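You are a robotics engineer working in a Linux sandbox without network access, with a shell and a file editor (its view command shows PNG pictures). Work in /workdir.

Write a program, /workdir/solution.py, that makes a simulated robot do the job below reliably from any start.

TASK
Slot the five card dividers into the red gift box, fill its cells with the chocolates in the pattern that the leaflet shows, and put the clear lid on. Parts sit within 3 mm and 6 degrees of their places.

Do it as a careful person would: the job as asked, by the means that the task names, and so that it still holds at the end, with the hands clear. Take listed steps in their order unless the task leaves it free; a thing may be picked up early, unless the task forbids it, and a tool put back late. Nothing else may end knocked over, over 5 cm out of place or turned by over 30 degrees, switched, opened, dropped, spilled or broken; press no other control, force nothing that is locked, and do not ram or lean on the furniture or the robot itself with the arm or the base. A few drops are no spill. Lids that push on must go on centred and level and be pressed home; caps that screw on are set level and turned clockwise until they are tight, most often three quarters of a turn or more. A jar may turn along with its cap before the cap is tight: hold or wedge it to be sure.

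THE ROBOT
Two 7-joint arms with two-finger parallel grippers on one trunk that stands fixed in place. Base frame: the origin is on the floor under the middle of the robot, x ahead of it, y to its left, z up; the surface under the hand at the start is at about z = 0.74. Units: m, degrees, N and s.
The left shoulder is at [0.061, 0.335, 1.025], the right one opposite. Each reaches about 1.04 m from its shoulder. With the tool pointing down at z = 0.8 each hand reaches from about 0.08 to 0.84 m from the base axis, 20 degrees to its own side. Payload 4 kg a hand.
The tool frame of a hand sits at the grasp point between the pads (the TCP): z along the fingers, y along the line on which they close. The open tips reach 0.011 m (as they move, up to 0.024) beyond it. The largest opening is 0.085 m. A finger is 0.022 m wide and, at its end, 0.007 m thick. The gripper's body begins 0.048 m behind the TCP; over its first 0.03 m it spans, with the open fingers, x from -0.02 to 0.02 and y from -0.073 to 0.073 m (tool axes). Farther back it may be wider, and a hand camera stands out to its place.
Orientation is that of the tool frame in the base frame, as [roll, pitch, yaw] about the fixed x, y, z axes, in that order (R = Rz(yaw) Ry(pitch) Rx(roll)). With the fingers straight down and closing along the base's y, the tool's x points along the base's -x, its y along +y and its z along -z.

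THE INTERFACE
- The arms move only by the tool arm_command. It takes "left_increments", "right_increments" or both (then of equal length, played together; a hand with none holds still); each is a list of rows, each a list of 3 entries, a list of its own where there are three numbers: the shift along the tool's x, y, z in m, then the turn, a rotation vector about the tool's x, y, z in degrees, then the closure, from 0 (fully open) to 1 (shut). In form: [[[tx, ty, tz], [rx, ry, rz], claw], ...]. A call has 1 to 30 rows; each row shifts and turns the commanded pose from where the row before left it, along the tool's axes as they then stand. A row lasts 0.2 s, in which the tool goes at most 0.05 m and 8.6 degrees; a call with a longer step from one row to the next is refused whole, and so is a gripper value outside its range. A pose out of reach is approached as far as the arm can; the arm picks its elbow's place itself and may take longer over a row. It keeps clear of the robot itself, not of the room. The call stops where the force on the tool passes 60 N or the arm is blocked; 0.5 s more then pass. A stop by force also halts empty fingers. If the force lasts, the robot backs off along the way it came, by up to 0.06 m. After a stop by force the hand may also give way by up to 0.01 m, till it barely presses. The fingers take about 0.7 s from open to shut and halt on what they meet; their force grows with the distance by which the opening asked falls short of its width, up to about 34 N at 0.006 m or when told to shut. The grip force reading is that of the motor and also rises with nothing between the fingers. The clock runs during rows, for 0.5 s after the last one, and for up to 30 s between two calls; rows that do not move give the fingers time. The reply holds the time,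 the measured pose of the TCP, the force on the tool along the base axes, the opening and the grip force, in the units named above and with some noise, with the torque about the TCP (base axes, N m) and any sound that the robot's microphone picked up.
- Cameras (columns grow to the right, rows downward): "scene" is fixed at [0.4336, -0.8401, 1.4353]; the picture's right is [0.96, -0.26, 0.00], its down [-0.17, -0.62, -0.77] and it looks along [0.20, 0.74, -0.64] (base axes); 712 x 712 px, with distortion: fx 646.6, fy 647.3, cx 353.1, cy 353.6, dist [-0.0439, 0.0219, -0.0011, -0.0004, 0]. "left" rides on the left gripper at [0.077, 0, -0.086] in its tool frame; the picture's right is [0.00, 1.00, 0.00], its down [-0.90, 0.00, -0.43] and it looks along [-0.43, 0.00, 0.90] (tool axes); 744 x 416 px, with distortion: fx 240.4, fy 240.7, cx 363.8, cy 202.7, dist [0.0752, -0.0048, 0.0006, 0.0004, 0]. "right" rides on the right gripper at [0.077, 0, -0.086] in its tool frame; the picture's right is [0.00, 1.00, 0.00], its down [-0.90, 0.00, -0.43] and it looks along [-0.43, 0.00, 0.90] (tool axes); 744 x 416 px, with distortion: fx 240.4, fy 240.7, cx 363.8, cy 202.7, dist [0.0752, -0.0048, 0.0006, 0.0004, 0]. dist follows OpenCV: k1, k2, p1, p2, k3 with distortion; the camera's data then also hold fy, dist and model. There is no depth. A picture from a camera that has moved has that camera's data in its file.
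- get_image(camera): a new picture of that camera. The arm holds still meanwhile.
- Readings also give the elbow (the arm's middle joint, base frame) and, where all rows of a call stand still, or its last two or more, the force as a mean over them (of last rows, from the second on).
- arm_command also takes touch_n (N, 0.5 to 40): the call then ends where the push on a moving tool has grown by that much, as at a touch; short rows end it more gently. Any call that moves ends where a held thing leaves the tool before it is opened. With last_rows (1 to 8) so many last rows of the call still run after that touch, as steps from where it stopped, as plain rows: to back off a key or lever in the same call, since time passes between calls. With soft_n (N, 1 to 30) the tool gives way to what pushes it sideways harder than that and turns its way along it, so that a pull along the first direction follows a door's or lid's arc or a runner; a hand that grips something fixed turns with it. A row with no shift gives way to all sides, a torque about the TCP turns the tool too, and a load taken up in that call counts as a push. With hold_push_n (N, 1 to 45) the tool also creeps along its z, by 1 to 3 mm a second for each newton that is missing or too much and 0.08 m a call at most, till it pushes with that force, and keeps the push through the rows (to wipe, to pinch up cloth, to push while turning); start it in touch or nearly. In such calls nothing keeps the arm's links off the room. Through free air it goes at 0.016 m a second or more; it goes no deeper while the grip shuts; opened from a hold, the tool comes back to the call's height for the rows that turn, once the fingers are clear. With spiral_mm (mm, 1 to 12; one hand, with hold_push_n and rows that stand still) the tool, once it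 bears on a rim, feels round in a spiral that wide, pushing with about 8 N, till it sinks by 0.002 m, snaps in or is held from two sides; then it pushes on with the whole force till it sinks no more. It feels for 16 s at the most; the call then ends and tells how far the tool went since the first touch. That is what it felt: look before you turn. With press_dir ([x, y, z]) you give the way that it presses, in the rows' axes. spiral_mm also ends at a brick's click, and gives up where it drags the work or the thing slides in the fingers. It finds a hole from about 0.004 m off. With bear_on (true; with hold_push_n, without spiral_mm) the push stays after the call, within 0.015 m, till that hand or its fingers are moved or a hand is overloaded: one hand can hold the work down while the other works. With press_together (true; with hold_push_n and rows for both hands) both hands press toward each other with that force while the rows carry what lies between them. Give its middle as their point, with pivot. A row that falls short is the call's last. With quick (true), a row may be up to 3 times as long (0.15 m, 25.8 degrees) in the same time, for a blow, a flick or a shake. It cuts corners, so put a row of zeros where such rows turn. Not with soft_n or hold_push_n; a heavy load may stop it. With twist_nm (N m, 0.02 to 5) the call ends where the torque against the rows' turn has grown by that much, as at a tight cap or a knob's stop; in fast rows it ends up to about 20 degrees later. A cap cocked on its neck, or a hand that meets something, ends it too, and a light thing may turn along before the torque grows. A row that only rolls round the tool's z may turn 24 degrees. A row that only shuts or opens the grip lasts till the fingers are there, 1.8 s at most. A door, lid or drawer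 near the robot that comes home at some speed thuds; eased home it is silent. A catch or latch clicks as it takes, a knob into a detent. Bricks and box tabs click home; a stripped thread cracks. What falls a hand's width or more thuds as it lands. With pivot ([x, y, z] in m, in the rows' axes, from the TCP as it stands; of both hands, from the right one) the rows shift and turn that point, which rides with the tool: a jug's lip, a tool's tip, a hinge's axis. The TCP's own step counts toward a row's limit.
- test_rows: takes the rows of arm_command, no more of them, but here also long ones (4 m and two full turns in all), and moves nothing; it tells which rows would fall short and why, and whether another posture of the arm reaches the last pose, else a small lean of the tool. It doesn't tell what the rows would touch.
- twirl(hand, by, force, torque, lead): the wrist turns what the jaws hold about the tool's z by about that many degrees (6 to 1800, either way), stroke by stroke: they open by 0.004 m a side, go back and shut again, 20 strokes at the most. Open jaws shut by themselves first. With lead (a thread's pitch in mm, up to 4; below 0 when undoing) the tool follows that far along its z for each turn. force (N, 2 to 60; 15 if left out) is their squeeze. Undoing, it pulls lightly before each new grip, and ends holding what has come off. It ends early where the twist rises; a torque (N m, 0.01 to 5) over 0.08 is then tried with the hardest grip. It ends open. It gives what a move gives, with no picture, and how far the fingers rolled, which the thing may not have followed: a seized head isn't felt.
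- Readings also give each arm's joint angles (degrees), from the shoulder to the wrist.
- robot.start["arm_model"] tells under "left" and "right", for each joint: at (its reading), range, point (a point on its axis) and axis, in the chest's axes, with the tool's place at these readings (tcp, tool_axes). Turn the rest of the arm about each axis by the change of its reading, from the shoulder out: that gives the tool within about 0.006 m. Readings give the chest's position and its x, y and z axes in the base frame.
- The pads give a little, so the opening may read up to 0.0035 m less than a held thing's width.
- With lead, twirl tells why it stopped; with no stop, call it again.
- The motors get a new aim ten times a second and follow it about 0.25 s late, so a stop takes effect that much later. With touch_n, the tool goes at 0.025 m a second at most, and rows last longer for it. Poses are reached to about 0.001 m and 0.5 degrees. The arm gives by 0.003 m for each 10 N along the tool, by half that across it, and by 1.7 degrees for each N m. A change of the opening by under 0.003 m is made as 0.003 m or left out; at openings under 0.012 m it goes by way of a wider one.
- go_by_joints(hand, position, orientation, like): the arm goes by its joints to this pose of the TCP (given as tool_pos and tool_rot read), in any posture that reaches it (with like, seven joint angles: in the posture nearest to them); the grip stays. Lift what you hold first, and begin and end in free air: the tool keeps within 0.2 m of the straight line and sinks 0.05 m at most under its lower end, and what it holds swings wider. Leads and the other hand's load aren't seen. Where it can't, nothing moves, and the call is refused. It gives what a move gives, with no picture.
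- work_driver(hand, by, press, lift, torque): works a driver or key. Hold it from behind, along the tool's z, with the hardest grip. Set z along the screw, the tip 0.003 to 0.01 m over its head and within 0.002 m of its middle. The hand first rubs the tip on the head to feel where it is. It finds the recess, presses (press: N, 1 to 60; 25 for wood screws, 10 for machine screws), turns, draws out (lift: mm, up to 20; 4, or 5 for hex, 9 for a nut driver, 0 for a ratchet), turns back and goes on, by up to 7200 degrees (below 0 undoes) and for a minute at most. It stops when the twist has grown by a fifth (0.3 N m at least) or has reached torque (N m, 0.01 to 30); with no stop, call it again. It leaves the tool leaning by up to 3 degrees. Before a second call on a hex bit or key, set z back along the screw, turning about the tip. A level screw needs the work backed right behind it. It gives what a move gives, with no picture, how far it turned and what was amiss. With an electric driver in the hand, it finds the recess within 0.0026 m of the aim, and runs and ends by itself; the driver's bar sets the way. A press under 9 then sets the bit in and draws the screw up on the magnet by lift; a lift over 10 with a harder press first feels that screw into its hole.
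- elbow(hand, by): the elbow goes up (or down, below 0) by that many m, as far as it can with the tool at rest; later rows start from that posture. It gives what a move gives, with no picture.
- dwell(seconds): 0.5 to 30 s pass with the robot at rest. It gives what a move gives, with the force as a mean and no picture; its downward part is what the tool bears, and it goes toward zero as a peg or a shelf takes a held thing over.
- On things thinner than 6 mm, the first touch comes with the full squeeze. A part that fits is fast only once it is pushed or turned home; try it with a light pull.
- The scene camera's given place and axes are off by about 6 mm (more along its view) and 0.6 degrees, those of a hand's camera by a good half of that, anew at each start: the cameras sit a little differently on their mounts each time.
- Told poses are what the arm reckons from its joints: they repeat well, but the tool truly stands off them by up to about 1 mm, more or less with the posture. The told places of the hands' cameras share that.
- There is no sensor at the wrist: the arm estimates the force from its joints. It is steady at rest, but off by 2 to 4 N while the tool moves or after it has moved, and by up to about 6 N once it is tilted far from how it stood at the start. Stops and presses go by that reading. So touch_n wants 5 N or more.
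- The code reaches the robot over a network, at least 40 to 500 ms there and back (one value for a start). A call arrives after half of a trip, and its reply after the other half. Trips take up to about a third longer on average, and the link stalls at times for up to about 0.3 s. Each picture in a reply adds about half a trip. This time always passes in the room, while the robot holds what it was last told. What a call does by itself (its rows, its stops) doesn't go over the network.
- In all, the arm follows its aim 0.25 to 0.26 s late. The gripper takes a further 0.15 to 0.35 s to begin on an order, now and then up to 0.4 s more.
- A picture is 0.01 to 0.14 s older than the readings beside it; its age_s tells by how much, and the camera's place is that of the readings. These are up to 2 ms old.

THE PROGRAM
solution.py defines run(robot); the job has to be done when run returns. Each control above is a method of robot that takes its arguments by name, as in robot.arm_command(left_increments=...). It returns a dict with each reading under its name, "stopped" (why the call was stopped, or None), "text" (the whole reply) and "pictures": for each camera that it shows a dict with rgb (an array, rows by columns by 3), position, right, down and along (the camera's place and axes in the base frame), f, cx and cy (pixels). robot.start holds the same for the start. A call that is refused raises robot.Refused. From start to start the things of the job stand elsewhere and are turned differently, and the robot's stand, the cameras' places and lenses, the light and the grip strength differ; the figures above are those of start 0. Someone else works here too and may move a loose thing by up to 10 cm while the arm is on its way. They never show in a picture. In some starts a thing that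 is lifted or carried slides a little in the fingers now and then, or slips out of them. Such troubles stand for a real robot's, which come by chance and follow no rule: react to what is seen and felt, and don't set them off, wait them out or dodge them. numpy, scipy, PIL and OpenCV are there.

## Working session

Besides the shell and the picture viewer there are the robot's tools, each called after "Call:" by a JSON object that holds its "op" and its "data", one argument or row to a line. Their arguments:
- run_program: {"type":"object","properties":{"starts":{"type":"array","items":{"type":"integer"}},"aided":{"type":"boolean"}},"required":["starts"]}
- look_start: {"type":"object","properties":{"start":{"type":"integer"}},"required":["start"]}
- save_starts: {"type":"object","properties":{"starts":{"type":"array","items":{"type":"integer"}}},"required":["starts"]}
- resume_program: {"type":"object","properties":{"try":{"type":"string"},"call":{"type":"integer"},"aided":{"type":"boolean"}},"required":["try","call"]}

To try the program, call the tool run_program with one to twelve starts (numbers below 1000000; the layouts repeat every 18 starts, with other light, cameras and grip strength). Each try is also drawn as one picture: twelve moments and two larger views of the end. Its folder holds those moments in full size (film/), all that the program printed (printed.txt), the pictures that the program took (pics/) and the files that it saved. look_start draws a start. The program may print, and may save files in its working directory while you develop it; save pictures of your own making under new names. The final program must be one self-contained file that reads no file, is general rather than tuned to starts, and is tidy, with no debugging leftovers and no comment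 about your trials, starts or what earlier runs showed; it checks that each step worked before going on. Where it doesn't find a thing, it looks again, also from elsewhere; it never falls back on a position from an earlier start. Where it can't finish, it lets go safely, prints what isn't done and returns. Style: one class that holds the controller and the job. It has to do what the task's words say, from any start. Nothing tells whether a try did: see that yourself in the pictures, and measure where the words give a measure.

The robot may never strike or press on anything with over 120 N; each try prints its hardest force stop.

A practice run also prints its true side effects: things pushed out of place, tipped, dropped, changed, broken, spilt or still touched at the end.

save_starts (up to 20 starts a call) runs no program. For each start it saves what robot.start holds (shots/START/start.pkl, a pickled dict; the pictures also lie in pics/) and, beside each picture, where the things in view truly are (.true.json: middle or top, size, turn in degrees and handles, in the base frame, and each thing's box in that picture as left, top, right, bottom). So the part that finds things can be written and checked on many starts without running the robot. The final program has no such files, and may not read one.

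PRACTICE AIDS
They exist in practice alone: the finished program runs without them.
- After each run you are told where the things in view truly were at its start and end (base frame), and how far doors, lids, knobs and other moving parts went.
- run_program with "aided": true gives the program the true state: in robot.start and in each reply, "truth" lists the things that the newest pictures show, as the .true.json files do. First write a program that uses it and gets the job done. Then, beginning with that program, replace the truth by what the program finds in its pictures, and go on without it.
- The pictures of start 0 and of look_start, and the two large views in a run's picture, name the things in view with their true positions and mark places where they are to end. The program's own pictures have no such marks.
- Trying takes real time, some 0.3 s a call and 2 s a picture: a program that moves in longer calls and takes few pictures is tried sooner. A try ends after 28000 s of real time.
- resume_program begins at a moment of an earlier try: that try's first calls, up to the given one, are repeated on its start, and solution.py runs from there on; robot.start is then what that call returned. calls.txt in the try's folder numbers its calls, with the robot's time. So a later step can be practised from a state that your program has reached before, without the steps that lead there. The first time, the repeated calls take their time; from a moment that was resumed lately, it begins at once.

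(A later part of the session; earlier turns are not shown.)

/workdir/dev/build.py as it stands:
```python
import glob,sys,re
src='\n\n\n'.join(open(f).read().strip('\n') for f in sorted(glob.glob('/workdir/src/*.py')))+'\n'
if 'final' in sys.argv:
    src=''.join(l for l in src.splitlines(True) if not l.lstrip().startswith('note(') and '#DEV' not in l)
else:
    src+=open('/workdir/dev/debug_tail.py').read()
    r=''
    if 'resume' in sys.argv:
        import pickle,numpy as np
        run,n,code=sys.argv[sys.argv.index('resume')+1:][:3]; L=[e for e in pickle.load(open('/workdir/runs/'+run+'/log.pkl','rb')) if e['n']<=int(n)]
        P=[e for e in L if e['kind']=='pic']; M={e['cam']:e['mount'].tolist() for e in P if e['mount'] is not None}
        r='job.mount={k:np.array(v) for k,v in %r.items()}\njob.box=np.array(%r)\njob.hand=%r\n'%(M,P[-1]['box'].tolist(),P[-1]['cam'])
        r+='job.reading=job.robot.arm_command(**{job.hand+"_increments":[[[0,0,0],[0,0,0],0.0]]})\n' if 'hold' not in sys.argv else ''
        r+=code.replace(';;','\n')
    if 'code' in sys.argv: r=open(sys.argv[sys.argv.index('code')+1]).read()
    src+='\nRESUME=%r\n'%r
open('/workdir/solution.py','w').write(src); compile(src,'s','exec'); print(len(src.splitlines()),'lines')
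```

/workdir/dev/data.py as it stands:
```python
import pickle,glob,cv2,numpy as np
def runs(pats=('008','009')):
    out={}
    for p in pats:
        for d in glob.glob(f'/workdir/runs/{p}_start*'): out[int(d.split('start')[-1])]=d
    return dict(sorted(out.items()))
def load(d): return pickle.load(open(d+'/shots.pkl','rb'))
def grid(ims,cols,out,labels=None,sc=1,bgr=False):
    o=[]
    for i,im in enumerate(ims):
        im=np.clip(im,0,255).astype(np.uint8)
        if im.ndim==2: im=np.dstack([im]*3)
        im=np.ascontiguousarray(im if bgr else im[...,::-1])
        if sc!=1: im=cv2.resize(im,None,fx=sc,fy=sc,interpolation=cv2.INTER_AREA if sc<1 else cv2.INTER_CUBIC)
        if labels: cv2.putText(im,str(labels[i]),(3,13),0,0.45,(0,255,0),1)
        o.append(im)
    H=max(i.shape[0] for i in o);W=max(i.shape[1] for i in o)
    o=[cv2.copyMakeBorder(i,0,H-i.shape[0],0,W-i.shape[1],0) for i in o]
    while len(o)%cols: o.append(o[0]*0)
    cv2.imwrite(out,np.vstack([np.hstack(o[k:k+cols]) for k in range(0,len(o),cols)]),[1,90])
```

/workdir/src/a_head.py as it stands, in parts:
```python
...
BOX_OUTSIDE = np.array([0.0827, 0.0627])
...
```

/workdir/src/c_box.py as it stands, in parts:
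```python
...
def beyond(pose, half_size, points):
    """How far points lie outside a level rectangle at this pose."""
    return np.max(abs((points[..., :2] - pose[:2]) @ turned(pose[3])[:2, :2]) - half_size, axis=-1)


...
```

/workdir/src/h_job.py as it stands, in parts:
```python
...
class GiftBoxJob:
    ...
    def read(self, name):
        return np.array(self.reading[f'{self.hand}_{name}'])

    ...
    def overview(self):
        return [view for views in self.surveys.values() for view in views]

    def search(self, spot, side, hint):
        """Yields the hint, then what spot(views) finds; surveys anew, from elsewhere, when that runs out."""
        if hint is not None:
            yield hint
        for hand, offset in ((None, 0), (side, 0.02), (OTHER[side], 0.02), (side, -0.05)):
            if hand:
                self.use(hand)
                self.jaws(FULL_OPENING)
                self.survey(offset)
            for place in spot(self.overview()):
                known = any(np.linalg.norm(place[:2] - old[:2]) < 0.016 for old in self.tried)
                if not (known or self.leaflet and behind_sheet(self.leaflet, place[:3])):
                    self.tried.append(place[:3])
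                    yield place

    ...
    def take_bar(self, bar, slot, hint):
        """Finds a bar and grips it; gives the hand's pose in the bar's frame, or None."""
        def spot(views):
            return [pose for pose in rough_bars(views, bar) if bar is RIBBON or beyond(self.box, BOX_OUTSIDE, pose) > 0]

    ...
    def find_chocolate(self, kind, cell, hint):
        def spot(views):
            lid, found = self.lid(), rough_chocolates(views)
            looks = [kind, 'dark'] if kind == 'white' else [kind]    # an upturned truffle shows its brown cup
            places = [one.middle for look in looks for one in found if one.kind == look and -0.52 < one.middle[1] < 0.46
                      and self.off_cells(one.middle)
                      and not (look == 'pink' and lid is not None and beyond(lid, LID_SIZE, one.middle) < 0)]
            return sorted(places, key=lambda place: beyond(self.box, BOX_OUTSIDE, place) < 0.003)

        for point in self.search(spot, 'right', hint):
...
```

View /workdir/v/a.jpg

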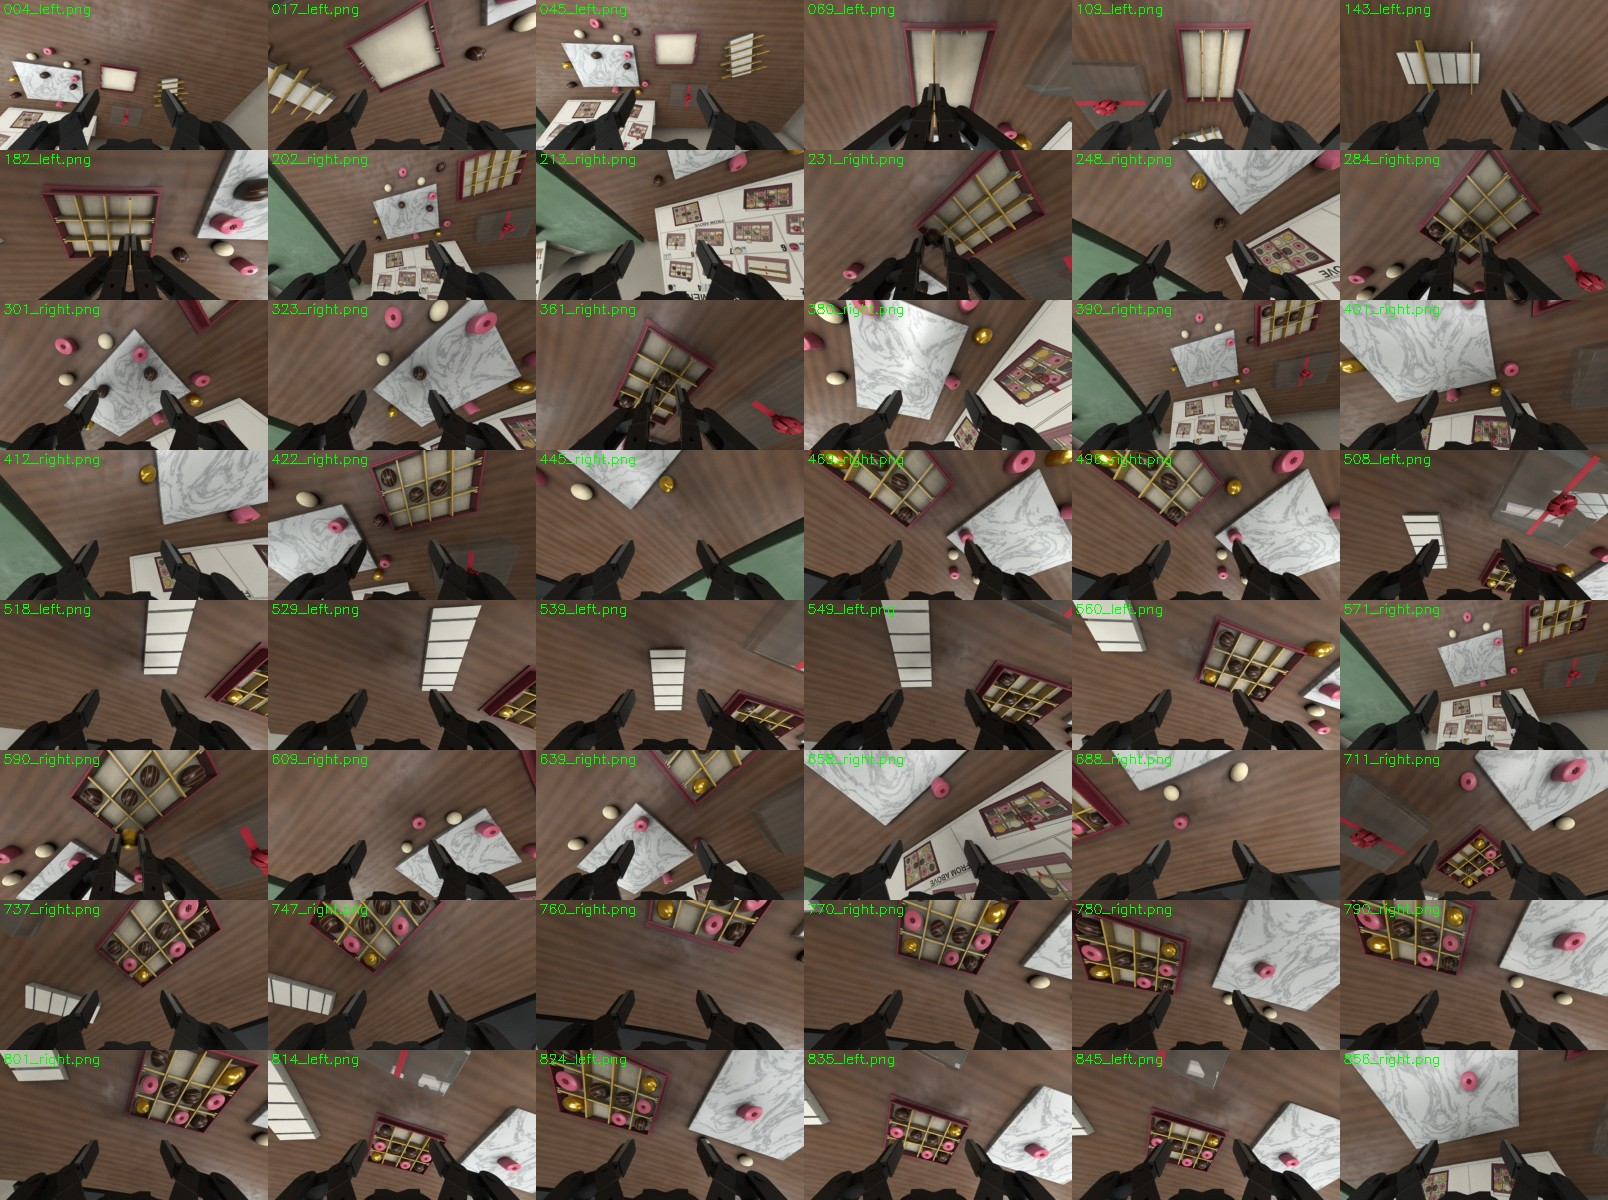

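```bash
cd /workdir; python dev/build.py
```

```text
1837 lines
```

Call:
{"op": "run_program", "data": {
  "starts": [3000,3005]
}}

```text
start 3000: the program ran to its end; ended at 967 s after 686 calls; force stops 0; side effects: none; picture: runs/055_start3000/film.png
truly, at the start (base frame, m): red gift box middle [0.646, 0.077, 0.751], turned -92.0 degrees; long card divider middle [0.644, 0.278, 0.756], turned -89.0 degrees; long card divider middle [0.58, 0.277, 0.756], turned -89.0 degrees; short card divider middle [0.516, 0.276, 0.756], turned -89.0 degrees; short card divider middle [0.548, 0.277, 0.756], turned -89.0 degrees; short card divider middle [0.612, 0.278, 0.756], turned -89.0 degrees; dark chocolate middle [0.775, -0.076, 0.757], turned -31.0 degrees; dark chocolate middle [0.811, -0.022, 0.752], turned -135.0 degrees; dark chocolate middle [0.668, -0.07, 0.764], turned -109.0 degrees; dark chocolate middle [0.513, 0.104, 0.752], turned -22.0 degrees; raspberry chocolate middle [0.747, -0.257, 0.763], turned -142.0 degrees; raspberry chocolate middle [0.513, -0.022, 0.751], turned -40.0 degrees; raspberry chocolate middle [0.674, -0.323, 0.751], turned -33.0 degrees; raspberry chocolate middle [0.756, -0.344, 0.751], turned -104.0 degrees; white truffle middle [0.588, -0.243, 0.764], turned -116.0 degrees; white truffle middle [0.577, -0.16, 0.764], turned 162.0 degrees
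truly, at the end (base frame, m): red gift box middle [0.646, 0.076, 0.751], turned -92.0 degrees; long card divider middle [0.666, 0.075, 0.752], turned -92.0 degrees; long card divider middle [0.626, 0.077, 0.752], turned -92.0 degrees; short card divider middle [0.645, 0.036, 0.752], turned -2.0 degrees; short card divider middle [0.647, 0.116, 0.752], turned -2.0 degrees; short card divider middle [0.646, 0.076, 0.752], turned -1.0 degrees; dark chocolate middle [0.645, 0.095, 0.756], turned 16.0 degrees; dark chocolate middle [0.606, 0.017, 0.756], turned -129.0 degrees; dark chocolate middle [0.687, 0.133, 0.756], turned -91.0 degrees; dark chocolate middle [0.644, 0.056, 0.756], turned -19.0 degrees; raspberry chocolate middle [0.647, 0.136, 0.755], turned -141.0 degrees; raspberry chocolate middle [0.645, 0.015, 0.755], turned -31.0 degrees; raspberry chocolate middle [0.606, 0.058, 0.755], turned -65.0 degrees; raspberry chocolate middle [0.687, 0.094, 0.755], turned -38.0 degrees; white truffle middle [0.686, 0.055, 0.756], turned -116.0 degrees; white truffle middle [0.606, 0.097, 0.756], turned 167.0 degrees

start 3005: the program ran to its end; ended at 955 s after 610 calls; force stops 0; side effects: none; picture: runs/055_start3005/film.png
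truly, at the start (base frame, m): red gift box middle [0.539, 0.113, 0.751], turned 91.0 degrees; long card divider middle [0.63, 0.397, 0.756], turned -70.0 degrees; long card divider middle [0.57, 0.376, 0.756], turned -70.0 degrees; short card divider middle [0.51, 0.354, 0.756], turned -70.0 degrees; short card divider middle [0.54, 0.365, 0.756], turned -70.0 degrees; short card divider middle [0.6, 0.386, 0.756], turned -70.0 degrees; dark chocolate middle [0.475, -0.032, 0.752], turned 177.0 degrees; dark chocolate middle [0.7, -0.345, 0.752], turned -71.0 degrees; dark chocolate middle [0.56, -0.19, 0.764], turned 115.0 degrees; dark chocolate middle [0.603, -0.085, 0.764], turned 113.0 degrees; raspberry chocolate middle [0.692, -0.02, 0.751], turned -6.0 degrees; raspberry chocolate middle [0.724, -0.16, 0.756], turned -51.0 degrees; raspberry chocolate middle [0.454, -0.159, 0.751], turned 80.0 degrees; raspberry chocolate middle [0.556, -0.072, 0.763], turned 92.0 degrees; white truffle middle [0.488, -0.224, 0.752], turned -126.0 degrees; white truffle middle [0.498, -0.102, 0.752], turned -43.0 degrees
truly, at the end (base frame, m): red gift box middle [0.539, 0.113, 0.751], turned 91.0 degrees; long card divider middle [0.559, 0.113, 0.752], turned -89.0 degrees; long card divider middle [0.519, 0.113, 0.752], turned -89.0 degrees; short card divider middle [0.538, 0.154, 0.752], turned 0.0 degrees; short card divider middle [0.539, 0.113, 0.752], turned 0.0 degrees; short card divider middle [0.539, 0.073, 0.752], turned 1.0 degrees; dark chocolate middle [0.501, 0.053, 0.756], turned 177.0 degrees; dark chocolate middle [0.541, 0.094, 0.756], turned -76.0 degrees; dark chocolate middle [0.579, 0.173, 0.756], turned -149.0 degrees; dark chocolate middle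 [0.539, 0.133, 0.756], turned 111.0 degrees; raspberry chocolate middle [0.58, 0.134, 0.755], turned 22.0 degrees; raspberry chocolate middle [0.538, 0.174, 0.755], turned -89.0 degrees; raspberry chocolate middle [0.5, 0.093, 0.755], turned 66.0 degrees; raspberry chocolate middle [0.54, 0.053, 0.755], turned 94.0 degrees; white truffle middle [0.499, 0.134, 0.756], turned -143.0 degrees; white truffle middle [0.579, 0.094, 0.756], turned -84.0 degrees
```

```bash
cd /workdir/dev; python rep4.py 055; cat > pics.py <<'EOF'
import glob,cv2,sys
from data import grid
run,lo,hi=sys.argv[1],int(sys.argv[2]),int(sys.argv[3]); sc=float(sys.argv[4]) if len(sys.argv)>4 else 0.42
n=lambda f:int(f.split('/')[-1].split('_')[0])
F=[f for f in sorted(glob.glob('/workdir/runs/%s/pics/*.png'%run),key=n) if lo<=n(f)<=hi]
grid([cv2.imread(f)[:,:,::-1] for f in F],int(1600/744/sc),'/workdir/v/a.jpg',[f.split('/')[-1] for f in F],sc)
EOF
python pics.py 054_start3005 705 760
```

```text
3000 cells 12 worst 2.1 push 3 lid [-1, 1, 0, 2] | 460:G22
3005 cells 12 worst 1.8 push 3 lid [0, 0, 0, 2] | 119:SLIP 137:stray
```

View /workdir/v/a.jpg

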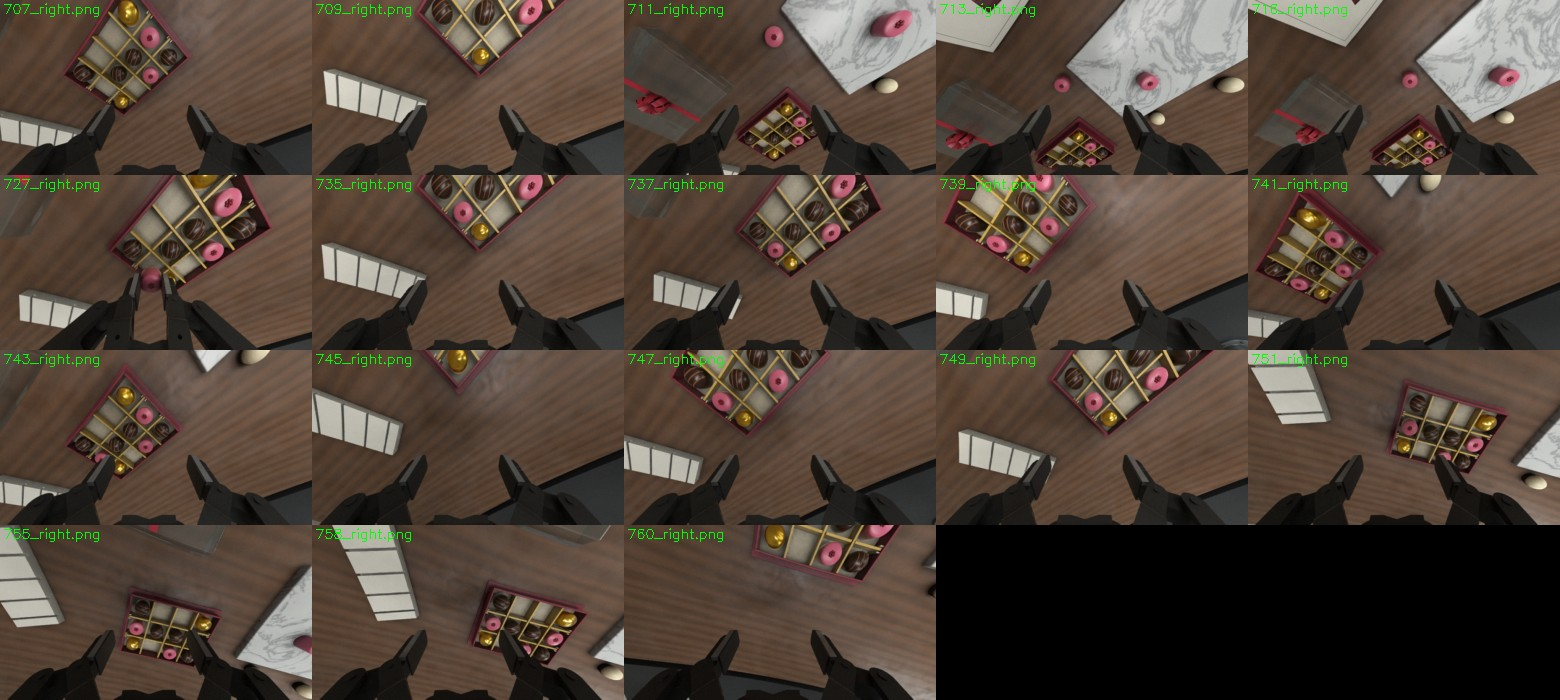

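```bash
cd /workdir/dev; python pics.py 054_start3005 776 885 0.3
```

```text
(no output)
```

View /workdir/v/a.jpg

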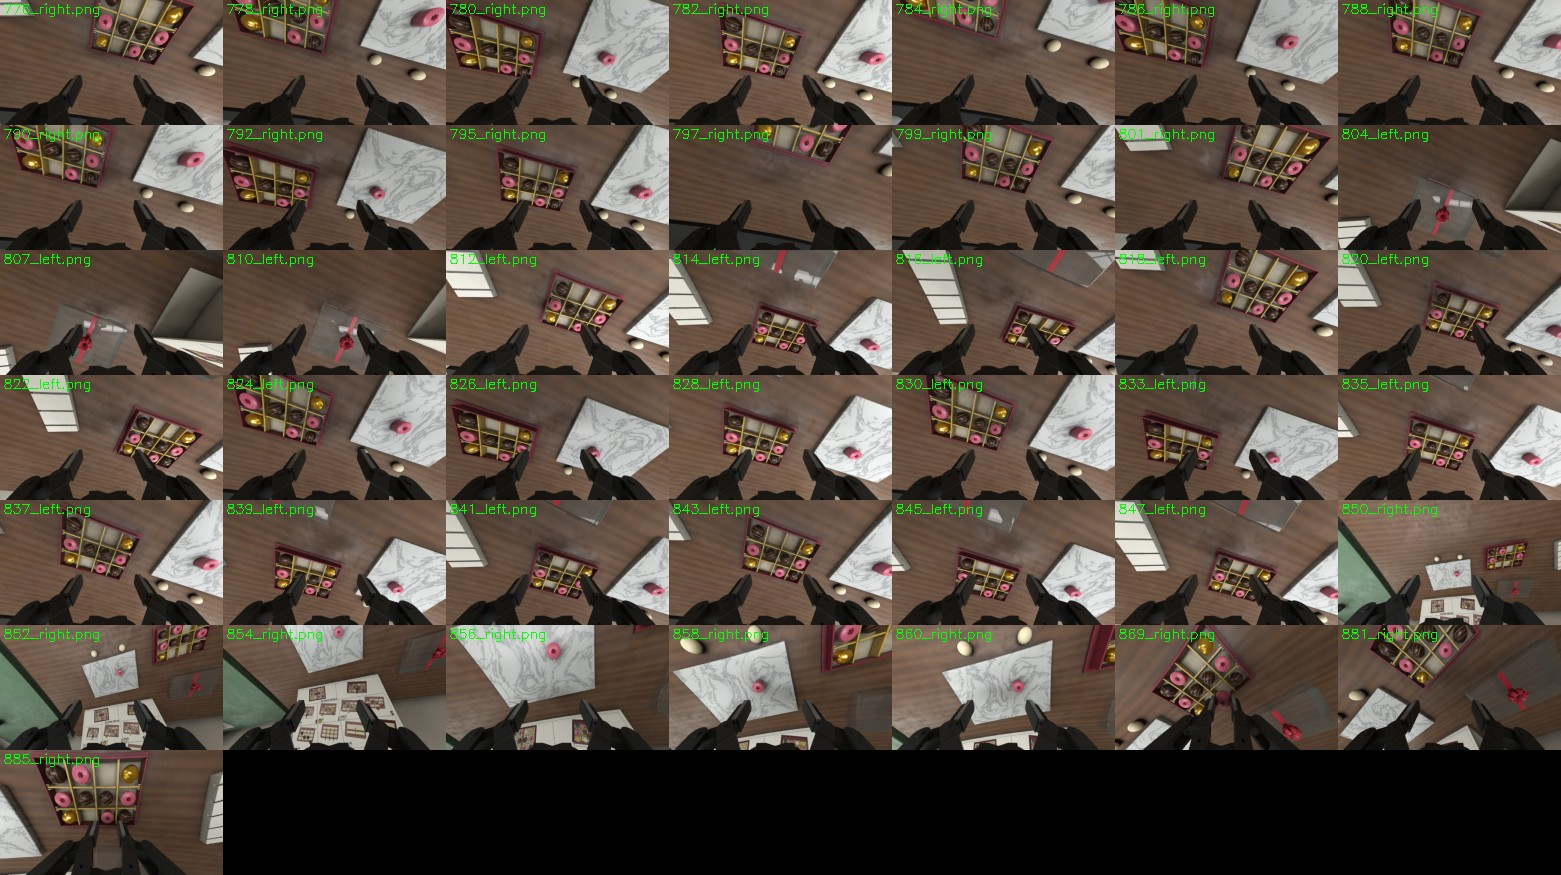

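```bash
cd /workdir; python - <<'EOF'
p='src/h_job.py'; s=open(p).read()
s=s.replace('''"""Yields the hint, then what spot(views) finds; surveys anew, from elsewhere, when that runs out."""''','''"""Yields the hint, then what spot(views, fresh) finds; surveys anew, from elsewhere, when that runs out."""''')
s=s.replace("for place in spot(self.overview()):","for place in spot(self.overview(), hand is not None):")
s=s.replace('''        def spot(views):
            return [pose for pose in rough_bars''','''        def spot(views, _):
            return [pose for pose in rough_bars''')
s=s.replace('''        def spot(views):
            lid, found''','''        def spot(views, fresh):
            lid, found''')
s=s.replace('''            return sorted(places, key=lambda place: beyond(self.box, BOX_OUTSIDE, place) < 0.003)
''','''            on_box = [place for place in places if fresh and beyond(self.box, BOX_OUTSIDE, place) < 0.003]
            return [place for place in places if beyond(self.box, BOX_OUTSIDE, place) >= 0.003] + on_box
''')
open(p,'w').write(s)
EOF
grep -n "spot(" src/h_job.py; awk 'length>120 && !/note\(/' src/*.py; python dev/build.py
```

```text
170:        """Yields the hint, then what spot(views, fresh) finds; surveys anew, from elsewhere, when that runs out."""
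178:            for place in spot(self.overview(), hand is not None):
285:        def spot(views, _):
625:        def spot(views, fresh):
1838 lines
```

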